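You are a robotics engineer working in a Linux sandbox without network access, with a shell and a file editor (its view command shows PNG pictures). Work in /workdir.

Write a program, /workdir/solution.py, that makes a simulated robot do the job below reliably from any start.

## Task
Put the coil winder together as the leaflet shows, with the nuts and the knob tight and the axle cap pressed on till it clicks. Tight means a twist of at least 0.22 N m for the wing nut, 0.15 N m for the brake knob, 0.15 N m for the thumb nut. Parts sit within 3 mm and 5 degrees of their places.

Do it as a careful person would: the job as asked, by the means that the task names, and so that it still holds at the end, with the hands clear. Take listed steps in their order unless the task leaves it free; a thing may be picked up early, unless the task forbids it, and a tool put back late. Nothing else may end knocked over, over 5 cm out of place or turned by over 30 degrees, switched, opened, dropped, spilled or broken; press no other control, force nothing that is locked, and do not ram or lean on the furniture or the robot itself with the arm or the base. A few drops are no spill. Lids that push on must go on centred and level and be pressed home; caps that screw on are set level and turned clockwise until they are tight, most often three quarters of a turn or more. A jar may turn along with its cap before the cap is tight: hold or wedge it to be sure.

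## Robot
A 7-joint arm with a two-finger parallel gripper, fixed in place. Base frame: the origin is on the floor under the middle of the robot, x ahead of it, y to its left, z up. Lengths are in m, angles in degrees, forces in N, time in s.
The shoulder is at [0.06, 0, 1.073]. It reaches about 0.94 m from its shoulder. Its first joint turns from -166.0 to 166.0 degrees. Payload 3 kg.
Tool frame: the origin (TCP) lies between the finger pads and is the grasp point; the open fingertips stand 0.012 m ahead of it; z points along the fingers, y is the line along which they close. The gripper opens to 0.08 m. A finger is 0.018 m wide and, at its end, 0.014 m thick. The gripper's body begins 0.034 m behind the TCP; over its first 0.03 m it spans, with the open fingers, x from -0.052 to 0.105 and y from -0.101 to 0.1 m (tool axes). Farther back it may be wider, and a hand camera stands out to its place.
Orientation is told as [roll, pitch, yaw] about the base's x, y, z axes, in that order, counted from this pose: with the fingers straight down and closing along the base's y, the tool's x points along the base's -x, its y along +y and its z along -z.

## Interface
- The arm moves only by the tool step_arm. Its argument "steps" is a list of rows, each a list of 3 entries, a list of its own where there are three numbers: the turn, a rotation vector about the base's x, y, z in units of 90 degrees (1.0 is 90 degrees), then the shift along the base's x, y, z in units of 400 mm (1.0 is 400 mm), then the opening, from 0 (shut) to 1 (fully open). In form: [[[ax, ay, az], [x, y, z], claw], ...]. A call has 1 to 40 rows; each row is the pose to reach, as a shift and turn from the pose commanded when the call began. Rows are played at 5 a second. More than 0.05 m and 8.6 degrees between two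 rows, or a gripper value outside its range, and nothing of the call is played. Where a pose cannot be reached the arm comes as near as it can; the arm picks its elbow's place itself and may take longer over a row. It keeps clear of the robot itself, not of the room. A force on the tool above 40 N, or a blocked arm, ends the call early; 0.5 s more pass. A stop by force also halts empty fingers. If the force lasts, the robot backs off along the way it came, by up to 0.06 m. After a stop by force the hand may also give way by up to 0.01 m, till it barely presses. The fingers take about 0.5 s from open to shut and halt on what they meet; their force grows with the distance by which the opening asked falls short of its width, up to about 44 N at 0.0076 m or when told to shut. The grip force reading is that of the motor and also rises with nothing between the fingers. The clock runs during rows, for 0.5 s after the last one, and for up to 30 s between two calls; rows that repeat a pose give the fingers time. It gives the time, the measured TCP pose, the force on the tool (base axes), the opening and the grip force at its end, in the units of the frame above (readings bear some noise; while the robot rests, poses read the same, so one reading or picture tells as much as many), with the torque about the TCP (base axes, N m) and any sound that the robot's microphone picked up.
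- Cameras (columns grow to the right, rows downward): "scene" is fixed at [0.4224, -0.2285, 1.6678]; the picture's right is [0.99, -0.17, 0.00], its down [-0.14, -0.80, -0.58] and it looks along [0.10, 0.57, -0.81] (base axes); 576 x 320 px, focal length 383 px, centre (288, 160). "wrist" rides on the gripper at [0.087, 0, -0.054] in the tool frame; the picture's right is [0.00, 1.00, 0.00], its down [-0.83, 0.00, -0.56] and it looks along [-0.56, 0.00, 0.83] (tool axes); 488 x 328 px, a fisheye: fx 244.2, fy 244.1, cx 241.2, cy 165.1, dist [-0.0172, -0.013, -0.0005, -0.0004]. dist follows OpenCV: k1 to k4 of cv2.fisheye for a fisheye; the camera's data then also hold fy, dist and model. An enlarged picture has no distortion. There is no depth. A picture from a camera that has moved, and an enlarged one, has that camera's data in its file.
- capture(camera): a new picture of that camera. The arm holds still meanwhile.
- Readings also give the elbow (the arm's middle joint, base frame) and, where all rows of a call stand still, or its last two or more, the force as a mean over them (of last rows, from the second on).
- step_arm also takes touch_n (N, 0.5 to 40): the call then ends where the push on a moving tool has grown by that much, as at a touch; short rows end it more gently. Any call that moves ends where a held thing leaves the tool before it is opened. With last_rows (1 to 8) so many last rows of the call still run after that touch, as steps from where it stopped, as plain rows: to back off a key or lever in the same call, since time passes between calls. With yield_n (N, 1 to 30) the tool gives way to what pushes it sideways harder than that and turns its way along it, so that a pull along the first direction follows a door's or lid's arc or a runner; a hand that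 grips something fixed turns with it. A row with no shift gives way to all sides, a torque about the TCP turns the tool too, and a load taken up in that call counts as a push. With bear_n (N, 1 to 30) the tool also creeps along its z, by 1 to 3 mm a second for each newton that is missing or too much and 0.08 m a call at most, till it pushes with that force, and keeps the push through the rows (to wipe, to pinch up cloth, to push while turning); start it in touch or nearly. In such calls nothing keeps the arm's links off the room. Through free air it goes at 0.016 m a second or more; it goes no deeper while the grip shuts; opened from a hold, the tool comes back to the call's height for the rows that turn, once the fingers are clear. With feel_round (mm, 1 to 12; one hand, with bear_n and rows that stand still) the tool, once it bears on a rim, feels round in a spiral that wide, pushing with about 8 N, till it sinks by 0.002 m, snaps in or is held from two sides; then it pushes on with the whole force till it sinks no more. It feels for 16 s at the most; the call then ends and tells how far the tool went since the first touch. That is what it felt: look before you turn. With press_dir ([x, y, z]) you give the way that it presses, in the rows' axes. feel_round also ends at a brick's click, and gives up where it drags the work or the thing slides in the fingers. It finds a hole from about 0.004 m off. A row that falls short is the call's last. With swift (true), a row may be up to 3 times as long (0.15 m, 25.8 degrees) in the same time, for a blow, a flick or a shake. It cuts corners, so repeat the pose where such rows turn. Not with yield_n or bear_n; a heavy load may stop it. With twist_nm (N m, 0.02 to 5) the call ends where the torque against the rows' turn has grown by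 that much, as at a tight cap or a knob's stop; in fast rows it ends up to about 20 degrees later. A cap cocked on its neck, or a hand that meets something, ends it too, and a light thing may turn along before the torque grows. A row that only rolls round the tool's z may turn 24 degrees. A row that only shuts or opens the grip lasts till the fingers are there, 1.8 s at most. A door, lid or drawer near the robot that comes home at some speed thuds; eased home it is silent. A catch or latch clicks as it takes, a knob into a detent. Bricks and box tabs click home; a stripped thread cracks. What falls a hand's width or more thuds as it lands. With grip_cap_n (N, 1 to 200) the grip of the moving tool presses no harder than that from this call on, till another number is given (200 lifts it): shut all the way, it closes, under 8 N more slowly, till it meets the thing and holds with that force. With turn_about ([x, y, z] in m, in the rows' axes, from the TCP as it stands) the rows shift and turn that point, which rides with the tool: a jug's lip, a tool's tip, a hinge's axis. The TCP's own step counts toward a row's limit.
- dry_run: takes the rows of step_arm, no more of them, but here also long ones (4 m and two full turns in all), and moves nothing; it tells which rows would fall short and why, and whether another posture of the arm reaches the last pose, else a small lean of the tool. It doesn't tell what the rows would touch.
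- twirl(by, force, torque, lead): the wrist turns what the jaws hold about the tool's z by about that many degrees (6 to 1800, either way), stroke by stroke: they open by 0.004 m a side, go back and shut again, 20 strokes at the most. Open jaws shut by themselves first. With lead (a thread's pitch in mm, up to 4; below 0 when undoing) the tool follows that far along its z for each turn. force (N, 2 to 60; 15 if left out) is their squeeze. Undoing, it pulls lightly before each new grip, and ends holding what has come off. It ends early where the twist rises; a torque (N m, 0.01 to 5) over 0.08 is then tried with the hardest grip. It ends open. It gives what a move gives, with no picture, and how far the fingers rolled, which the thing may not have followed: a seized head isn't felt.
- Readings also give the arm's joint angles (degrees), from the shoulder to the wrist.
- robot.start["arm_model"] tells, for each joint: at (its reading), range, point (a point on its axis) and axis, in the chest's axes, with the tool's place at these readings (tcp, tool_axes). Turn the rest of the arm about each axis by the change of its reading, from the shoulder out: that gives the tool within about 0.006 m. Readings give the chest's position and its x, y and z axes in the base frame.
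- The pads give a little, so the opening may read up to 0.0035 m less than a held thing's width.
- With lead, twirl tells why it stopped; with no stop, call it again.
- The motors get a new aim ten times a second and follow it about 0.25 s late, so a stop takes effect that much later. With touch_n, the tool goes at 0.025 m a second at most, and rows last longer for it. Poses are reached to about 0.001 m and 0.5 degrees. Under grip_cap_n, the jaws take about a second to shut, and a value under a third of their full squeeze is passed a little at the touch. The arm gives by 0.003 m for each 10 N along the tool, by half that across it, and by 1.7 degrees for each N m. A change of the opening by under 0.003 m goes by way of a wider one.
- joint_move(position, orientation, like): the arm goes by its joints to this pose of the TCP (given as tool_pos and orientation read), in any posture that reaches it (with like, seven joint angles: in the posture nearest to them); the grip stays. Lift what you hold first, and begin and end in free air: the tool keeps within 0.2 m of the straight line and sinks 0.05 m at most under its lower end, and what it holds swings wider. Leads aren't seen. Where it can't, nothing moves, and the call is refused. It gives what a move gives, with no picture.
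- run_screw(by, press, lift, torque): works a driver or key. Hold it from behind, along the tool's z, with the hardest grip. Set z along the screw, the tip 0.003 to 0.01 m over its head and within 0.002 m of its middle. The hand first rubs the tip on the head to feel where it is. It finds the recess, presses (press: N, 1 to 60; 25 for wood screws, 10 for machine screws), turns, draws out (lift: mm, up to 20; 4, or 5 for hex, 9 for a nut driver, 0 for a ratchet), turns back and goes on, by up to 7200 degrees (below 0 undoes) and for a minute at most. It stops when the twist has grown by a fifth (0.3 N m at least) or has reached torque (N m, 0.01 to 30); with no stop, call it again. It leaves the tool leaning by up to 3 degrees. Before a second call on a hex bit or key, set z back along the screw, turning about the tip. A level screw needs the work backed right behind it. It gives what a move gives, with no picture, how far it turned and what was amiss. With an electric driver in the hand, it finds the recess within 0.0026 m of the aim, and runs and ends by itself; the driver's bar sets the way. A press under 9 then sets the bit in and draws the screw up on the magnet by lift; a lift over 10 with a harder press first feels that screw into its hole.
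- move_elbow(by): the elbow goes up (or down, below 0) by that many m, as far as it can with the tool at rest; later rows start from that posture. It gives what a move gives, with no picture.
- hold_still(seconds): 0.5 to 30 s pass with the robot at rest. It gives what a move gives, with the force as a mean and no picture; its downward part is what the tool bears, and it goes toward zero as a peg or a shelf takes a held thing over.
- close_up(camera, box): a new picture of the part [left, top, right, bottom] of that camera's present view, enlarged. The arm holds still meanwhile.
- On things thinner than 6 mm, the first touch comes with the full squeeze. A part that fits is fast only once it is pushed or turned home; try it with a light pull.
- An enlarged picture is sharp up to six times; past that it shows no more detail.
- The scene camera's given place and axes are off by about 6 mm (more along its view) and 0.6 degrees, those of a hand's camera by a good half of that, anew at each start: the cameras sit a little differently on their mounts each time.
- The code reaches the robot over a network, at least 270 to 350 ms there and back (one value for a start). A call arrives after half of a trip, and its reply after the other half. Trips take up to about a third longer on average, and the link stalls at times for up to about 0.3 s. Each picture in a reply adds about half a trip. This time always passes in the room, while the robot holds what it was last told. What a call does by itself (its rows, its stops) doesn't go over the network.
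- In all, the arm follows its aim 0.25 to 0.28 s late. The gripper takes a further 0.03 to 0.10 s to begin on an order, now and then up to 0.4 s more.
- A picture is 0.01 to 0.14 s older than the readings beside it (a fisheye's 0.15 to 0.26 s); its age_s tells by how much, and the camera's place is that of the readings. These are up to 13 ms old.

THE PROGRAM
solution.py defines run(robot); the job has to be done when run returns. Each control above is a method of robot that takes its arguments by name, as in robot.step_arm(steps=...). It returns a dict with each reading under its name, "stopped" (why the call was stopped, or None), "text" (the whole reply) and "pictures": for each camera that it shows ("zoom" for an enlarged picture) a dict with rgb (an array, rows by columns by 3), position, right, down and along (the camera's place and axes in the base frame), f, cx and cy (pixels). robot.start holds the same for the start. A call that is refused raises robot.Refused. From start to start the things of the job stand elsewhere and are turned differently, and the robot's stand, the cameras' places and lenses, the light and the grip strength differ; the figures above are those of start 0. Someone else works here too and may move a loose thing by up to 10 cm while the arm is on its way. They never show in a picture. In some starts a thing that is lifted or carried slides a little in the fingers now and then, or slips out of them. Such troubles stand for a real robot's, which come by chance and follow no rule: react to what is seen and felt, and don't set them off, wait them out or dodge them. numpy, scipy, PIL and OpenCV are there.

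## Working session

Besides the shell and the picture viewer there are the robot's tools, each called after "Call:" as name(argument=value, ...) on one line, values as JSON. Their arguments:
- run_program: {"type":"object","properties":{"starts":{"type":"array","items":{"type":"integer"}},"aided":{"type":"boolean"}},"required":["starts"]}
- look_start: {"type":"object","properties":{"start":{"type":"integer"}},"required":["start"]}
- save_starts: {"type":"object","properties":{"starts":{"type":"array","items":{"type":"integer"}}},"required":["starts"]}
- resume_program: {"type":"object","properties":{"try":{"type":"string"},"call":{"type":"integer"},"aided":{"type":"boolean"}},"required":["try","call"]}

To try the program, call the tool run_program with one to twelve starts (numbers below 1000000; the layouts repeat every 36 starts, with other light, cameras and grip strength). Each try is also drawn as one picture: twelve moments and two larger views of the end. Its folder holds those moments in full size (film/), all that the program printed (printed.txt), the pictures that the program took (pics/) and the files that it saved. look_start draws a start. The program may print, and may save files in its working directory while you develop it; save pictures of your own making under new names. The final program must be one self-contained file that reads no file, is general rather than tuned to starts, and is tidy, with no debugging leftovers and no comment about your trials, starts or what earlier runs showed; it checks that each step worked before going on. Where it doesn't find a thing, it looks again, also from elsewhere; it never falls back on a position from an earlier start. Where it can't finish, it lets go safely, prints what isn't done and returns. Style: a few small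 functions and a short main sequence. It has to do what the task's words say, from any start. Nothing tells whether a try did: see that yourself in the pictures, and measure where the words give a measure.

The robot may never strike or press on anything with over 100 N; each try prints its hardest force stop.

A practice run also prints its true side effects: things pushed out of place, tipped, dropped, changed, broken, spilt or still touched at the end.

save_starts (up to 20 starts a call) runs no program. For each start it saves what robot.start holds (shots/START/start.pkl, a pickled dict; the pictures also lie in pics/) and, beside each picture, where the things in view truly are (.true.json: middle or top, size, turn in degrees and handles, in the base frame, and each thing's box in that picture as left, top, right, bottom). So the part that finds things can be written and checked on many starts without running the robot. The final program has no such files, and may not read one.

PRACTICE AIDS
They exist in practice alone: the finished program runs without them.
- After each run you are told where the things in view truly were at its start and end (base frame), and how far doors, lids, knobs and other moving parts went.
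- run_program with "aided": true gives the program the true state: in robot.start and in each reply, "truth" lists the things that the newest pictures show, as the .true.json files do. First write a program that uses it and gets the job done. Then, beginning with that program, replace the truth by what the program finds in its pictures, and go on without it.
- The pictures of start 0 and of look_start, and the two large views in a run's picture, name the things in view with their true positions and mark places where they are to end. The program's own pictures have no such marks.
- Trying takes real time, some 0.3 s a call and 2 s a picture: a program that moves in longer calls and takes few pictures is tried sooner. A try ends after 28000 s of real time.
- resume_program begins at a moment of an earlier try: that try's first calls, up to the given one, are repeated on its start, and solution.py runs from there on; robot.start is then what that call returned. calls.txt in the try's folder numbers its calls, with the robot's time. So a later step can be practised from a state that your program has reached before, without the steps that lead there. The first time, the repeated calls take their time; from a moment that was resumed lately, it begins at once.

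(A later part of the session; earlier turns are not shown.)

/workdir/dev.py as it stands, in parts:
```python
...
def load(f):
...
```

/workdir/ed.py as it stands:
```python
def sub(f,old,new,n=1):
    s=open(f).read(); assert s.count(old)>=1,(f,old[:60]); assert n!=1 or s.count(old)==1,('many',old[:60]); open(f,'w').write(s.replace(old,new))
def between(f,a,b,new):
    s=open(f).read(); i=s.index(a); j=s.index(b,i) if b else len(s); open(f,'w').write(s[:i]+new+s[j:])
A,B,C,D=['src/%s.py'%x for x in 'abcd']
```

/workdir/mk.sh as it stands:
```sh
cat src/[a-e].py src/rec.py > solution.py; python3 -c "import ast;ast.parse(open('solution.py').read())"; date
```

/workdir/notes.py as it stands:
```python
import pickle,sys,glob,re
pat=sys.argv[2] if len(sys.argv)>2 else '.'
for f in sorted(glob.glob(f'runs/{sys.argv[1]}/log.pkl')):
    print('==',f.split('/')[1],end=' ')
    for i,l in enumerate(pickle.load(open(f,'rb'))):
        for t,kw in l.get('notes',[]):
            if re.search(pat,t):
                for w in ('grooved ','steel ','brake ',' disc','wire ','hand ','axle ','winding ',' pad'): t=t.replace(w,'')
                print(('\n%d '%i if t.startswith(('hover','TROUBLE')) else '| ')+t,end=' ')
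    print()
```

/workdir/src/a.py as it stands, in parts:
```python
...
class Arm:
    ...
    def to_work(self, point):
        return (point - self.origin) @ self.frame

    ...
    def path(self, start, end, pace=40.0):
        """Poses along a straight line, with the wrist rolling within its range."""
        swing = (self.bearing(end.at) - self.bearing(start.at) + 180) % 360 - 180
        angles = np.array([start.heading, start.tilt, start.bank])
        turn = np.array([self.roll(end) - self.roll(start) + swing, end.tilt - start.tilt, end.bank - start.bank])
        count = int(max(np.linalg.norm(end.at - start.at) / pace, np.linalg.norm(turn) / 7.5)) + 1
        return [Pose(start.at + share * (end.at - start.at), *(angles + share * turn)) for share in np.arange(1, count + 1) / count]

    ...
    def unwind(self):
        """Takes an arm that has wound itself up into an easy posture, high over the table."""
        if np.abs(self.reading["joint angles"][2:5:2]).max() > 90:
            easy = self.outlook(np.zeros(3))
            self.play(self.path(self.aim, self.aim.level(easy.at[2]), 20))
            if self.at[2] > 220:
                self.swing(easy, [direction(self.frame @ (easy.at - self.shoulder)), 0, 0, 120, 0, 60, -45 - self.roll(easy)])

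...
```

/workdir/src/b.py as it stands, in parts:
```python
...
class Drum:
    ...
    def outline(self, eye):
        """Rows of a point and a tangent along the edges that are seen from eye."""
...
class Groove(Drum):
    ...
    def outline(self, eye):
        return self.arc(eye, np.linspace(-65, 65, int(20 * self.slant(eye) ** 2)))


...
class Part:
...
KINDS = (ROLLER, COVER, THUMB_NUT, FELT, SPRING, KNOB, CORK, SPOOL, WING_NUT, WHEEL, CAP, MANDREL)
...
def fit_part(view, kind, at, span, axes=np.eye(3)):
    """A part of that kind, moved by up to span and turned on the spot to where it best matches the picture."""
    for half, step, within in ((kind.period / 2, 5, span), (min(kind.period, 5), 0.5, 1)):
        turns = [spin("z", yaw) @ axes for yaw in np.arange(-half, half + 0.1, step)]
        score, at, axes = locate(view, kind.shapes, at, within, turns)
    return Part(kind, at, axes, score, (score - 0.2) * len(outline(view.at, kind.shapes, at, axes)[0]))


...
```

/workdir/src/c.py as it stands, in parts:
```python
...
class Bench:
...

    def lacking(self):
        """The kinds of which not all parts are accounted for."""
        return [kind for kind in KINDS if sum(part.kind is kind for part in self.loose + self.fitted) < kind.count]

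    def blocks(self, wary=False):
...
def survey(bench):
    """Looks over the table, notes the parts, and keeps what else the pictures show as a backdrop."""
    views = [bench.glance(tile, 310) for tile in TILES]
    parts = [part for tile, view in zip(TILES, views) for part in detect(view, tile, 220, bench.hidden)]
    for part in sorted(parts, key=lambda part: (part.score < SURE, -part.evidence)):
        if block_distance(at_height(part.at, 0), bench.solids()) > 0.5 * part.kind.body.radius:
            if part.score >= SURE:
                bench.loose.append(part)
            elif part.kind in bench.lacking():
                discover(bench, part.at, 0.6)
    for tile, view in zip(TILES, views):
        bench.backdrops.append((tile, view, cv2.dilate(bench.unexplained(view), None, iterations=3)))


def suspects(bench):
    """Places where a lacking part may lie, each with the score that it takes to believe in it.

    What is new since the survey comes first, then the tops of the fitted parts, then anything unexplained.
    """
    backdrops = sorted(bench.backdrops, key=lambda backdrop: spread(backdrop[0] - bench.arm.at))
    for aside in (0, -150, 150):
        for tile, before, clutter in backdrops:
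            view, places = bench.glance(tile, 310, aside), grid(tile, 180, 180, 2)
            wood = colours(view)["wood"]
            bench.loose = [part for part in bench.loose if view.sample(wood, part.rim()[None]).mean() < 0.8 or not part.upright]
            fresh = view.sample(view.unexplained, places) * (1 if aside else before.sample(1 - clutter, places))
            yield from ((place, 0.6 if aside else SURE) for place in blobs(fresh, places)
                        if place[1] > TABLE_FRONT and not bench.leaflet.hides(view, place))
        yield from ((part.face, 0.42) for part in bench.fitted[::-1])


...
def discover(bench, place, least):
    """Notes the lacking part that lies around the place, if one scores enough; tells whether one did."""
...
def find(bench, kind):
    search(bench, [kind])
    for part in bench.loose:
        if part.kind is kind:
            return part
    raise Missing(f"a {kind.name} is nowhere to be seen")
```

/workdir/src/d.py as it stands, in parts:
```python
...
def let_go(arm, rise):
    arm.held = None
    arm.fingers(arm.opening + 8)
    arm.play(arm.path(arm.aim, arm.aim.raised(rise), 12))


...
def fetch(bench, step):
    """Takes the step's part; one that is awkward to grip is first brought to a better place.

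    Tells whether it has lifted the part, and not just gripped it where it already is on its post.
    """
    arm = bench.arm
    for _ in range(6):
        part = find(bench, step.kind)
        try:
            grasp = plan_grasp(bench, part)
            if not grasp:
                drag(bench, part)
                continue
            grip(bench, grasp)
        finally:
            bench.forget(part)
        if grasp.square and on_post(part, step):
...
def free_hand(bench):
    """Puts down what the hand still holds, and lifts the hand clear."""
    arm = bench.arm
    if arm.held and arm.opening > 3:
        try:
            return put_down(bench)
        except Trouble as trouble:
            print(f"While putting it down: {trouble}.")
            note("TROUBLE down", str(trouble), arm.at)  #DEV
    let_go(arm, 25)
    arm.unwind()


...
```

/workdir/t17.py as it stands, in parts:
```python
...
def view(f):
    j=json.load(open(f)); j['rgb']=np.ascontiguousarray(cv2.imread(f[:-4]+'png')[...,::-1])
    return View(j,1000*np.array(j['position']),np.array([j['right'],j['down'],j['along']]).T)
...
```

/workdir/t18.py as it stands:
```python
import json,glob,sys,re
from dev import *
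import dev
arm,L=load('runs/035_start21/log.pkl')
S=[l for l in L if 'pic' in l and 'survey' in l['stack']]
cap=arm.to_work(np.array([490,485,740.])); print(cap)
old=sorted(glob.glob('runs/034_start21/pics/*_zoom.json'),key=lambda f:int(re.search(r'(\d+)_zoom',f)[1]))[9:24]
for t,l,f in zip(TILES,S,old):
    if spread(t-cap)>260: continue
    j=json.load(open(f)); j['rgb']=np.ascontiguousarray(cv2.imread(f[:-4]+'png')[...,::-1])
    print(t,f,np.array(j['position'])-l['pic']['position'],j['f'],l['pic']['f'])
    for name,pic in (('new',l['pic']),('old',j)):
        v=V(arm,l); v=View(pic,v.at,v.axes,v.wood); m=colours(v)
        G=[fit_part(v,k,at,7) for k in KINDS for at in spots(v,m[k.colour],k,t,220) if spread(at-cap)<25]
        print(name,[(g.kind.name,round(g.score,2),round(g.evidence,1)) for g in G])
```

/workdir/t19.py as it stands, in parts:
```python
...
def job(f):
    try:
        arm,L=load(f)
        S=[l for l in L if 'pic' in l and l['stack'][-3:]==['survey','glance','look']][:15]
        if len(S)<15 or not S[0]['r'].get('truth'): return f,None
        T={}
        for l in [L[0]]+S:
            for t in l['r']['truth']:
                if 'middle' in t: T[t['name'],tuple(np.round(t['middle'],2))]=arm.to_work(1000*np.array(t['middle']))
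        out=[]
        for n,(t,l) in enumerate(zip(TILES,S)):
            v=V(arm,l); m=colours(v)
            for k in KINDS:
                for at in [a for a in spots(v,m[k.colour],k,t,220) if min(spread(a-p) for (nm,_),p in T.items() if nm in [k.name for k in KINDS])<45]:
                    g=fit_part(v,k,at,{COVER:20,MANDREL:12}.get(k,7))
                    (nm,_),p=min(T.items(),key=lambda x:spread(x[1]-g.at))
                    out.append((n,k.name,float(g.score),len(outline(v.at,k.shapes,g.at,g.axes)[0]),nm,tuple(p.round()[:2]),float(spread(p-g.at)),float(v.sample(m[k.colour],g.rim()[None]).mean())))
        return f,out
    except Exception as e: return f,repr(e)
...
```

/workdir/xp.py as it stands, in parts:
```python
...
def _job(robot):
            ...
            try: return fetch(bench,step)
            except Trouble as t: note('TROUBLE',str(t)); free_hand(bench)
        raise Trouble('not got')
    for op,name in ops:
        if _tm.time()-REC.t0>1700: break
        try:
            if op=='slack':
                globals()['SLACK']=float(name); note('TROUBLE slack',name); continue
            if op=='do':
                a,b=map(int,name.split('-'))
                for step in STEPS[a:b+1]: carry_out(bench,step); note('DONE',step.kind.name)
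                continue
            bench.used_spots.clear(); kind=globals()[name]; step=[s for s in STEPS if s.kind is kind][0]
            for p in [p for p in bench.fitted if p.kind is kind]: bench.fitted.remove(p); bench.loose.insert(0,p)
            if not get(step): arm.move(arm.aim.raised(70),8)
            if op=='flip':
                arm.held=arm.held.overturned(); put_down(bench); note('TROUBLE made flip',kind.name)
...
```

```bash
cd /workdir && sed -i "s/'middle'/'centre'/g" t19.py && time python3 t19.py && cat > t20.py <<'EOF'
import pickle,numpy as np,collections
R=[(f,o) for f,o in pickle.load(open('data/guesses.pkl','rb')) if isinstance(o,list)]
def test(ev,verbose=False):
    ratios=[]
    for f,o in R:
        G=collections.defaultdict(list)
        for n,k,s,c,nm,p,d,col in o:
            if d<12: G[nm,p].append((ev(s,c,k),k,s,c,d,n))
        for (nm,p),g in G.items():
            if nm in('wooden block','coil winder leaflet') or 'mug' in nm: continue
            good=max([x for x in g if x[1]==nm and x[4]<3],default=(1e-9,nm,0,0)); bad=max([x for x in g if x[1]!=nm],default=(0,'',0,0))
            ratios.append((bad[0]/good[0],f[5:-8],nm,round(good[2],2),good[3],bad[1],round(bad[2],2),bad[3]))
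    ratios.sort(reverse=True)
    if verbose:
        for r in ratios[:14]: print('  ',round(r[0],2),*r[1:])
    return len(ratios),np.round([r[0] for r in ratios if r[0]<1e3][:6],2)
print(test(lambda s,c,k:(s-.2)*c,True))
for b in (.1,.2,.25,.3):
    for e in (0,.3,.5,.75,1): print(b,e,test(lambda s,c,k:(s-b)*c**e))
EOF
python3 t20.py
```

```text
28
[('023_start0', 283), ('028_start1', 302), ('033_start10', 245), ('017_start15', None), ('033_start2', 298), ('021_start13', 325), ('023_start3', 244), ('033_start4', 210), ('028_start5', 280), ('023_start7', 264), ('033_start11', 286), ('028_start6', 261), ('028_start8', 269), ('028_start9', 222), ('033_start12', 264), ('032_start14', "KeyError('wrist')"), ('028_start36', 287), ('028_start44', 263), ('027_start73', 319), ('033_start82', 243), ('033_start16', 281), ('033_start17', 232), ('033_start18', 302), ('033_start19', 260), ('033_start39', 259), ('033_start51', 253), ('035_start21', 276), ('035_start23', 265)]
   0.5 033_start10 winding mandrel 0.49 115 thumb nut 0.38 93
   0.49 028_start9 grooved roller 0.67 68 brake knob 0.41 73
   0.49 027_start73 winding mandrel 0.31 153 thumb nut 0.29 97
   0.48 028_start6 wing nut 0.51 113 steel spring 0.35 110
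   0.48 023_start0 wing nut 0.46 115 steel spring 0.33 110
   0.47 033_start4 grooved roller 0.61 68 brake knob 0.38 73
   0.47 035_start21 thumb nut 0.62 95 winding mandrel 0.39 97
   0.46 028_start6 thumb nut 0.54 97 winding mandrel 0.35 101
   0.45 028_start44 grooved roller 0.7 63 brake knob 0.39 75
   0.44 028_start9 grooved roller 0.65 72 brake knob 0.39 75
   0.44 033_start18 wing nut 0.52 117 steel spring 0.35 106
   0.44 028_start8 grooved roller 0.63 71 brake knob 0.39 71
   0.43 023_start3 wing nut 0.53 113 steel spring 0.35 106
   0.43 028_start8 grooved roller 0.64 69 brake knob 0.38 73
(417, array([0.5 , 0.49, 0.49, 0.48, 0.48, 0.47]))
0.1 0 (417, array([0.92, 0.91, 0.9 , 0.9 , 0.88, 0.87]))
0.1 0.3 (417, array([0.73, 0.71, 0.71, 0.71, 0.7 , 0.69]))
0.1 0.5 (417, array([0.69, 0.65, 0.63, 0.62, 0.6 , 0.6 ]))
0.1 0.75 (417, array([0.62, 0.61, 0.61, 0.61, 0.59, 0.59]))
0.1 1 (417, array([0.68, 0.64, 0.61, 0.6 , 0.59, 0.59]))
0.2 0 (417, array([0.9 , 0.89, 0.87, 0.87, 0.84, 0.84]))
0.2 0.3 (417, array([0.7 , 0.69, 0.69, 0.68, 0.66, 0.65]))
0.2 0.5 (417, array([0.61, 0.59, 0.58, 0.58, 0.57, 0.56]))
0.2 0.75 (417, array([0.53, 0.51, 0.51, 0.48, 0.48, 0.48]))
0.2 1 (417, array([0.5 , 0.49, 0.49, 0.48, 0.48, 0.47]))
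0.25 0 (417, array([0.88, 0.87, 0.85, 0.85, 0.82, 0.81]))
0.25 0.3 (417, array([0.68, 0.68, 0.68, 0.67, 0.64, 0.63]))
0.25 0.5 (417, array([0.59, 0.58, 0.57, 0.57, 0.55, 0.53]))
0.25 0.75 (417, array([0.49, 0.47, 0.47, 0.46, 0.46, 0.45]))
0.25 1 (417, array([0.44, 0.42, 0.41, 0.39, 0.39, 0.38]))
0.3 0 (417, array([0.86, 0.85, 0.82, 0.81, 0.78, 0.78]))
0.3 0.3 (417, array([0.66, 0.66, 0.65, 0.64, 0.62, 0.6 ]))
0.3 0.5 (417, array([0.57, 0.56, 0.56, 0.55, 0.53, 0.5 ]))
0.3 0.75 (417, array([0.47, 0.46, 0.45, 0.45, 0.43, 0.4 ]))
0.3 1 (417, array([0.39, 0.37, 0.37, 0.36, 0.36, 0.35]))
real	2m52.711s
user	5m38.959s
sys	0m1.486s
```

```bash
cd /workdir && python3 - <<'EOF'
s=open('t19.py').read()
s=s.replace("        out=[]\n","""        snap=next((l['snap'] for l in L if 'snap' in l),None)
        caps=[np.array(p[1]) for p in snap['loose'] if p[0]=='axle cap'][:1] if snap else [arm.to_work(np.array({'21':[490,485,740.],'23':[408,-72,740.]}[f[-10:-8]]))]
        for c in caps: T['axle cap',0]=c
        out=[]
""")
open('t19.py','w').write(s)
EOF
time python3 t19.py >/dev/null; python3 t20.py
```

```text
   0.9 028_start9 axle cap 0.66 53 wing nut 0.39 117
   0.87 033_start10 axle cap 0.69 54 wing nut 0.39 117
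   0.85 033_start82 axle cap 0.64 54 wing nut 0.37 117
   0.85 035_start21 axle cap 0.71 54 wing nut 0.4 117
   0.83 028_start36 axle cap 0.69 54 wing nut 0.39 117
   0.81 033_start2 axle cap 0.67 49 wing nut 0.36 119
   0.8 023_start0 axle cap 0.68 54 wing nut 0.38 117
   0.77 033_start17 axle cap 0.67 55 wing nut 0.37 117
   0.77 023_start7 axle cap 0.69 55 wing nut 0.38 117
   0.72 033_start4 axle cap 0.74 51 wing nut 0.37 115
   0.67 028_start6 axle cap 0.74 50 wing nut 0.36 115
   0.66 028_start8 axle cap 0.77 49 wing nut 0.36 117
   0.65 033_start19 axle cap 0.75 49 wing nut 0.35 117
   0.64 033_start18 axle cap 0.7 54 wing nut 0.35 117
(443, array([0.9 , 0.87, 0.85, 0.85, 0.83, 0.81]))
0.1 0 (443, array([0.92, 0.91, 0.9 , 0.9 , 0.88, 0.87]))
0.1 0.3 (443, array([0.73, 0.71, 0.71, 0.71, 0.7 , 0.69]))
0.1 0.5 (443, array([0.76, 0.72, 0.72, 0.71, 0.71, 0.7 ]))
0.1 0.75 (443, array([0.93, 0.89, 0.89, 0.88, 0.88, 0.87]))
0.1 1 (443, array([1.13, 1.09, 1.09, 1.08, 1.06, 1.06]))
0.2 0 (443, array([0.9 , 0.89, 0.87, 0.87, 0.84, 0.84]))
0.2 0.3 (443, array([0.7 , 0.69, 0.69, 0.68, 0.66, 0.65]))
0.2 0.5 (443, array([0.61, 0.6 , 0.59, 0.58, 0.58, 0.57]))
0.2 0.75 (443, array([0.73, 0.7 , 0.7 , 0.68, 0.67, 0.66]))
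0.2 1 (443, array([0.9 , 0.87, 0.85, 0.85, 0.83, 0.81]))
0.25 0 (443, array([0.88, 0.87, 0.85, 0.85, 0.82, 0.81]))
0.25 0.3 (443, array([0.68, 0.68, 0.68, 0.67, 0.64, 0.63]))
0.25 0.5 (443, array([0.59, 0.58, 0.57, 0.57, 0.55, 0.53]))
0.25 0.75 (443, array([0.6 , 0.58, 0.57, 0.56, 0.53, 0.53]))
0.25 1 (443, array([0.74, 0.72, 0.7 , 0.68, 0.67, 0.64]))
0.3 0 (443, array([0.86, 0.85, 0.82, 0.81, 0.78, 0.78]))
0.3 0.3 (443, array([0.66, 0.66, 0.65, 0.64, 0.62, 0.6 ]))
0.3 0.5 (443, array([0.57, 0.56, 0.56, 0.55, 0.53, 0.5 ]))
0.3 0.75 (443, array([0.47, 0.46, 0.45, 0.45, 0.44, 0.43]))
0.3 1 (443, array([0.53, 0.52, 0.52, 0.49, 0.45, 0.44]))
real	2m55.196s
user	5m44.709s
sys	0m1.152s
```

```bash
cd /workdir && cat > /tmp/e.py <<'EOF'
from ed import *
sub(B,'''    return Part(kind, at, axes, score, (score - 0.2) * len(outline(view.at, kind.shapes, at, axes)[0]))''',
'''    return Part(kind, at, axes, score, (score - 0.25) * len(outline(view.at, kind.shapes, at, axes)[0]) ** 0.65)''')
sub(C,'''    def lacking(self):
        """The kinds of which not all parts are accounted for."""
        return [kind for kind in KINDS if sum(part.kind is kind for part in self.loose + self.fitted) < kind.count]
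''','''    def excess(self, kind):
        return sum(part.kind is kind for part in self.loose + self.fitted) - kind.count

    def lacking(self):
        """The kinds of which not all parts are accounted for."""
        return [kind for kind in KINDS if self.excess(kind) < 0]
''')
sub(C,'''                discover(bench, part.at, 0.6)
    for tile, view''','''                discover(bench, part.at, 0.6)
    recount(bench)
    for tile, view''')
sub(C,'''def suspects(bench):''','''def recount(bench):
    """Where a part is lacking, takes a closer look at all those of which there seem to be too many."""
    doubtful = [part for part in bench.loose if bench.lacking() and bench.excess(part.kind) > 0]
    bench.loose = [part for part in bench.loose if part not in doubtful]
    for part in doubtful:
        if not (bench.lacking() and discover(bench, part.at, 0.6)):
            bench.loose.append(part)


def suspects(bench):''')
sub(C,'''f"a {kind.name} is nowhere to be seen"''','''f"no {kind.name} is to be seen"''')
sub(D,'''    for _ in range(6):
        part = find''','''    for _ in range(6):
        arm.unwind()
        part = find''')
sub(D,'''    let_go(arm, 25)
    arm.unwind()
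''','''    let_go(arm, 25)
''')
EOF
python3 -c "import sys;sys.path.insert(0,'.');exec(open('/tmp/e.py').read())"; cat tw.py; for d in runs/029* runs/030* runs/031* runs/032*; do echo == $d; head -c 1500 $d/printed.txt; done; python3 notes.py '0[23]*' survey | awk '{print $2,$5,$6,$7,$8,$9}' | tr '\n' ';'
```

```text
import pickle,glob,sys,numpy as np
for f in sorted(glob.glob(f'runs/{sys.argv[1]}/log.pkl')):
    L=pickle.load(open(f,'rb')); out=[]; G=[]; N=[l['r']['ft_torque'][2] for l in L if l['name']=='hold_still']
    for i,l in enumerate(L):
        for t,kw in l.get('notes',[]):
            if t.startswith('twist'):
                n=int(t.split()[1]); T=[x['r']['ft_torque'][2] for x in L[i-n+1:i+1]]; G.append(l['r']['grip_force']); out.append(f"{n}:{t.split()[-1]}/{max(T+[0]):.2f}")
                if len(sys.argv)>2 and n>20: print('   ',*[int(round(100*x)) for x in T])
    if out: print(f[5:17],'grip',round(np.median(G)),'noise',np.round([np.mean(N),np.std(N)],3),*out)
== runs/029_start14
179.591992962228 459.591992962228
slow 0.15:9(-0.05,-0.04) 0.18:10(0.0,-0.07) 0.21:10(-0.05,-0.03) 0.25:-(0.02,0.15)
mid 0.15:9(-0.04,0.05) 0.18:12(0.04,0.1) 0.21:13(0.02,0.15) 0.25:-(-0.02,0.0)
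fast 0.15:13(-0.06,0.19) 0.18:-(0.0,0.14)
base 1 -6 9 18 19 6 9 7 6 2 1 3 9 12 14 14 14 4 7 4 2 1 9 9 F 6 o 21.1 22.0
deep -4 -13 10 16 17 13 12 -1 8 5 2 -5 10 18 15 6 11 10 9 2 5 2 7 19 F 3 o 21.5 21.6
shallow -3 -3 2 6 17 21 15 3 6 5 -8 -2 9 16 16 10 6 5 5 11 -2 -1 7 16 F 4 o 21.4 21.9
Traceback (most recent call last):
  File "solution.py", line 1560, in run
    try: _job(REC)
         ~~~~^^^^^
  File "solution.py", line 1612, in _job
    ser('base'); ser('deep',h=0); ser('shallow',h=5); ser('off12',off=12); ser('off14',off=14); ser('side',side=2.5); ser('bank',bank=8,h=3.5)
                                                      ~~~^^^^^^^^^^^^^^^^
  File "solution.py", line 1599, in ser
    h=high-3*k; arm.play([replace(p,at=at_height(step.post.tip,p.at[2])+off*toward(h)+side*toward(h+90),heading=h)]); T.append(int(round(100*arm.reading['ft_torque'][2]))); F.append(np.linalg.norm(arm.reading['contact_force']))
                ~~~~~~~~^^^^^^^^^^^^^^^^^^^^^^^^^^^^^^^^^^^^^^^^^^^^^^^^^^^^^^^^^^^^^^^^^^^^^^^^^^^^^^^^^^^^^^^^^^^^
  File "solution.py", line 220, in play
    raise Trouble("it slipped out of the fingers")
<run_path>.Trouble: it slipped out of the fingers

## calls 168 sim 960.8 real 282
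== runs/030_start14
179.591992962228 459.591992962228
Traceback (most recent call last):
  File "solution.py", line 1560, in run
    try: _job(REC)
         ~~~~^^^^^
  File "solution.py", line 1609, in _job
    ser('off7',off=7); ser('off9',off=9); ser('side',side=2.5); ser('side4',side=4); ser('bank',bank=8,h=3.5); ser('bank15',bank=15,h=5.5); place()
    ~~~^^^^^^^^^^^^^^
  File "solution.py", line 1599, in ser
    h=high-3*k; arm.play([replace(p,at=at_height(step.post.tip,p.at[2])+off*toward(h)+side*toward(h+90),heading=h)]); T.append(int(round(100*arm.reading['ft_torque'][2]))); F.append(np.linalg.norm(arm.reading['contact_force']))
                ~~~~~~~~^^^^^^^^^^^^^^^^^^^^^^^^^^^^^^^^^^^^^^^^^^^^^^^^^^^^^^^^^^^^^^^^^^^^^^^^^^^^^^^^^^^^^^^^^^^^
  File "solution.py", line 220, in play
    raise Trouble("it slipped out of the fingers")
<run_path>.Trouble: it slipped out of the fingers

## calls 32 sim 752.4 real 51
== runs/031_start14
179.591992962228 459.591992962228
off12 -2 -1 -4 1 1 1 -2 -4 -3 -6 -6 -3 -2 -1 -1 -2 0 -7 -9 -10 -8 -6 -6 -3 F 29 o 0.1 16.9
side -2 8 10 15 12 14 7 8 3 6 0 7 14 17 15 13 11 4 3 4 -1 6 13 13 F 10 o 21.3 22.2
side4 -4 0 10 21 16 12 16 11 12 2 4 1 9 18 15 12 12 8 8 5 -7 4 10 15 F 14 o 21.5 21.7
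bank -2 4 7 9 15 2 15 -4 9 0 1 4 9 13 14 11 4 1 7 1 -1 2 10 11 F 9 o 21.4 21.4
bank15 3 -2 3 3 16 7 10 10 13 12 15 13 19 8 23 19 21 17 20 14 20 17 13 20 F 23 o 0.0 17.2
top 0.1 [0.4, -0.5, 0.8] -0.01 stopped in row 6: the torque grew by the amount asked; the commanded p
top 0.15 [-1.2, -1.1, 2.3] 0.01 stopped in row 6: the torque grew by the amount asked; the commanded p
top 0.2 [-1.3, -2.5, 5.7] 0.01 stopped in row 6: the torque grew by the amount asked; the commanded p
top 0.25 [0.1, -0.9, 2.0] 0.03 stopped in row 7: the torque grew by the amount asked; the commanded p
7, 0.06]
ft_torque: [-0.01, -0.03, -0.01]
opening: 0.0342
grip_force: 0.1
joint angles: [12.7, 28.9, 32.5, 133.5, -36.0, 26.3, -69.6]
elbow: [0.2581, 0.0891, 1.3161]
chest position: [0.0, -0.0001, 1.0728]
chest axes: [[1.0, 0.0, 0.0], [0.0, 1.0, 0.0], [0.0, 0.0, 1.0]]
fingers rolled: 90.0
strokes: 2 None
## calls 175 sim 943.8 real 292
== runs/032_start14
[(33.0, 0.782), (-62.0, 0.744)]
top 0.13 27.0 -0.11 [0.5, -0.6, 0.5] -0.05 0.8 stopped in row 6: the torque grew by the None [(33.0, 0.782), (-62.0, 0.744)]
top 0.15 26.5 -0.04 [1.1, -3.9, 28.2] 0.1 18.2  None [(33.0, 0.782), (-62.0, 0.744)]
top 0.17 26.7 -0.06 [-0.1, -0.3, 0.2] 0.04 12.6 stopped in row 29: the torque grew by th None [(33.0, 0.782), (-62.0, 0.744)]
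top 0.19 28.7 0.02 [-0.7, -0.1, -0.2] 0.0 13.0 stopped in row 30: the torque grew by th None [(32.0, 0.782), (-62.0, 0.744)]
top 0.21 26.3 -0.02 [2.2, -5.8, 27.3] 0.16 18.2  None [(32.0, 0.782), (-62.0, 0.744)]
top 0.23 25.9 -0.01 [-0.4, 0.5, 1.4] -0.01 0.8 stopped in row 5: the torque grew by the None [(32.0, 0.782), (-62.0, 0.744)]
top 0.25 26.7 0.03 [0.3, 0.0, 0.5] 0.02 1.7 stopped in row 7: the force on the tool  None [(32.0, 0.782), (-62.0, 0.744)]
top 0.28 24.6 0.07 [3.0, -5.8, 27.0] 0.21 18.0  None [(32.0, 0.782), (-62.0, 0.744)]
top 0.32 25.6 0.01 [3.0, -5.1, 27.4] 0.18 18.6  None [(31.0, 0.782), (-62.0, 0.744)]
## calls 88 sim 898.6 real 256
021_start1 18 mandrel:0.39 spring:0.38  ;021_start10 18    ;021_start11 18    ;021_start13 18 mandrel:0.40   ;021_start2 18    ;021_start3 18    ;021_start5 18    ;021_start6 18    ;021_start7 18 spring:0.38   ;021_start8 18    ;021_start9 18 spring:0.38   ;023_start0 18    ;023_start1 18 mandrel:0.40 spring:0.38  ;023_start12 18    ;023_start14 15    ;023_start2 18    ;023_start3 18 spring:0.39   ;023_start4 18    ;023_start7 18    ;027_start1 18    ;027_start14 18    ;027_start2 18    ;027_start36 18    ;027_start4 18    ;027_start44 18    ;027_start73 19 spring:0.38 cap:0.37  ;027_start82 18    ;028_start1 18 mandrel:0.40 spring:0.40  ;028_start14 18 spring:0.36   ;028_start2 18    ;028_start36 18    ;028_start4 18    ;028_start44 18    ;028_start5 18 wheel:0.40   ;028_start6 18    ;028_start8 18    ;028_start82 18    ;028_start9 19 cap:0.36   ;029_start14     ;030_start14     ;031_start14     ;032_start14     ;033_start10 18    ;033_start11 18    ;033_start12 18    ;033_start16 18    ;033_start17 18    ;033_start18 18    ;033_start19 18    ;033_start2 18    ;033_start39 18    ;033_start4 18    ;033_start51 18 spring:0.40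   ;033_start82 18    ;035_start21 18    ;035_start23 18    ;
```

```bash
cd /workdir && python3 t18.py | grep old | head -1; python3 - <<'EOF'
s=open('xp.py').read()
s=s.replace("""            if op=='do':""","""            if op=='relabel':
                a,b=(globals()[n] for n in name.split('-')); next(p for p in bench.loose if p.kind is a).kind=b; recount(bench)
                print('recount',[(k.name,bench.excess(k)) for k in KINDS if bench.excess(k)],[(p.kind.name,round(p.score,2),(arm.origin+arm.frame@p.at).round()) for p in bench.loose if p.kind in(a,b)]); continue
            if op=='do':""")
open('xp.py','w').write(s)
EOF
python3 xp.py 21:relabel/CAP-WING_NUT,relabel/KNOB-ROLLER,relabel/MANDREL-THUMB_NUT
```

```text
old [('grooved roller', np.float64(0.3), np.float64(0.8)), ('steel spring', np.float64(0.28), np.float64(0.7)), ('brake knob', np.float64(0.23), np.float64(-0.3)), ('wing nut', np.float64(0.44), np.float64(4.2)), ('axle cap', np.float64(0.68), np.float64(5.7))]
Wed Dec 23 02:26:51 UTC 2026
```

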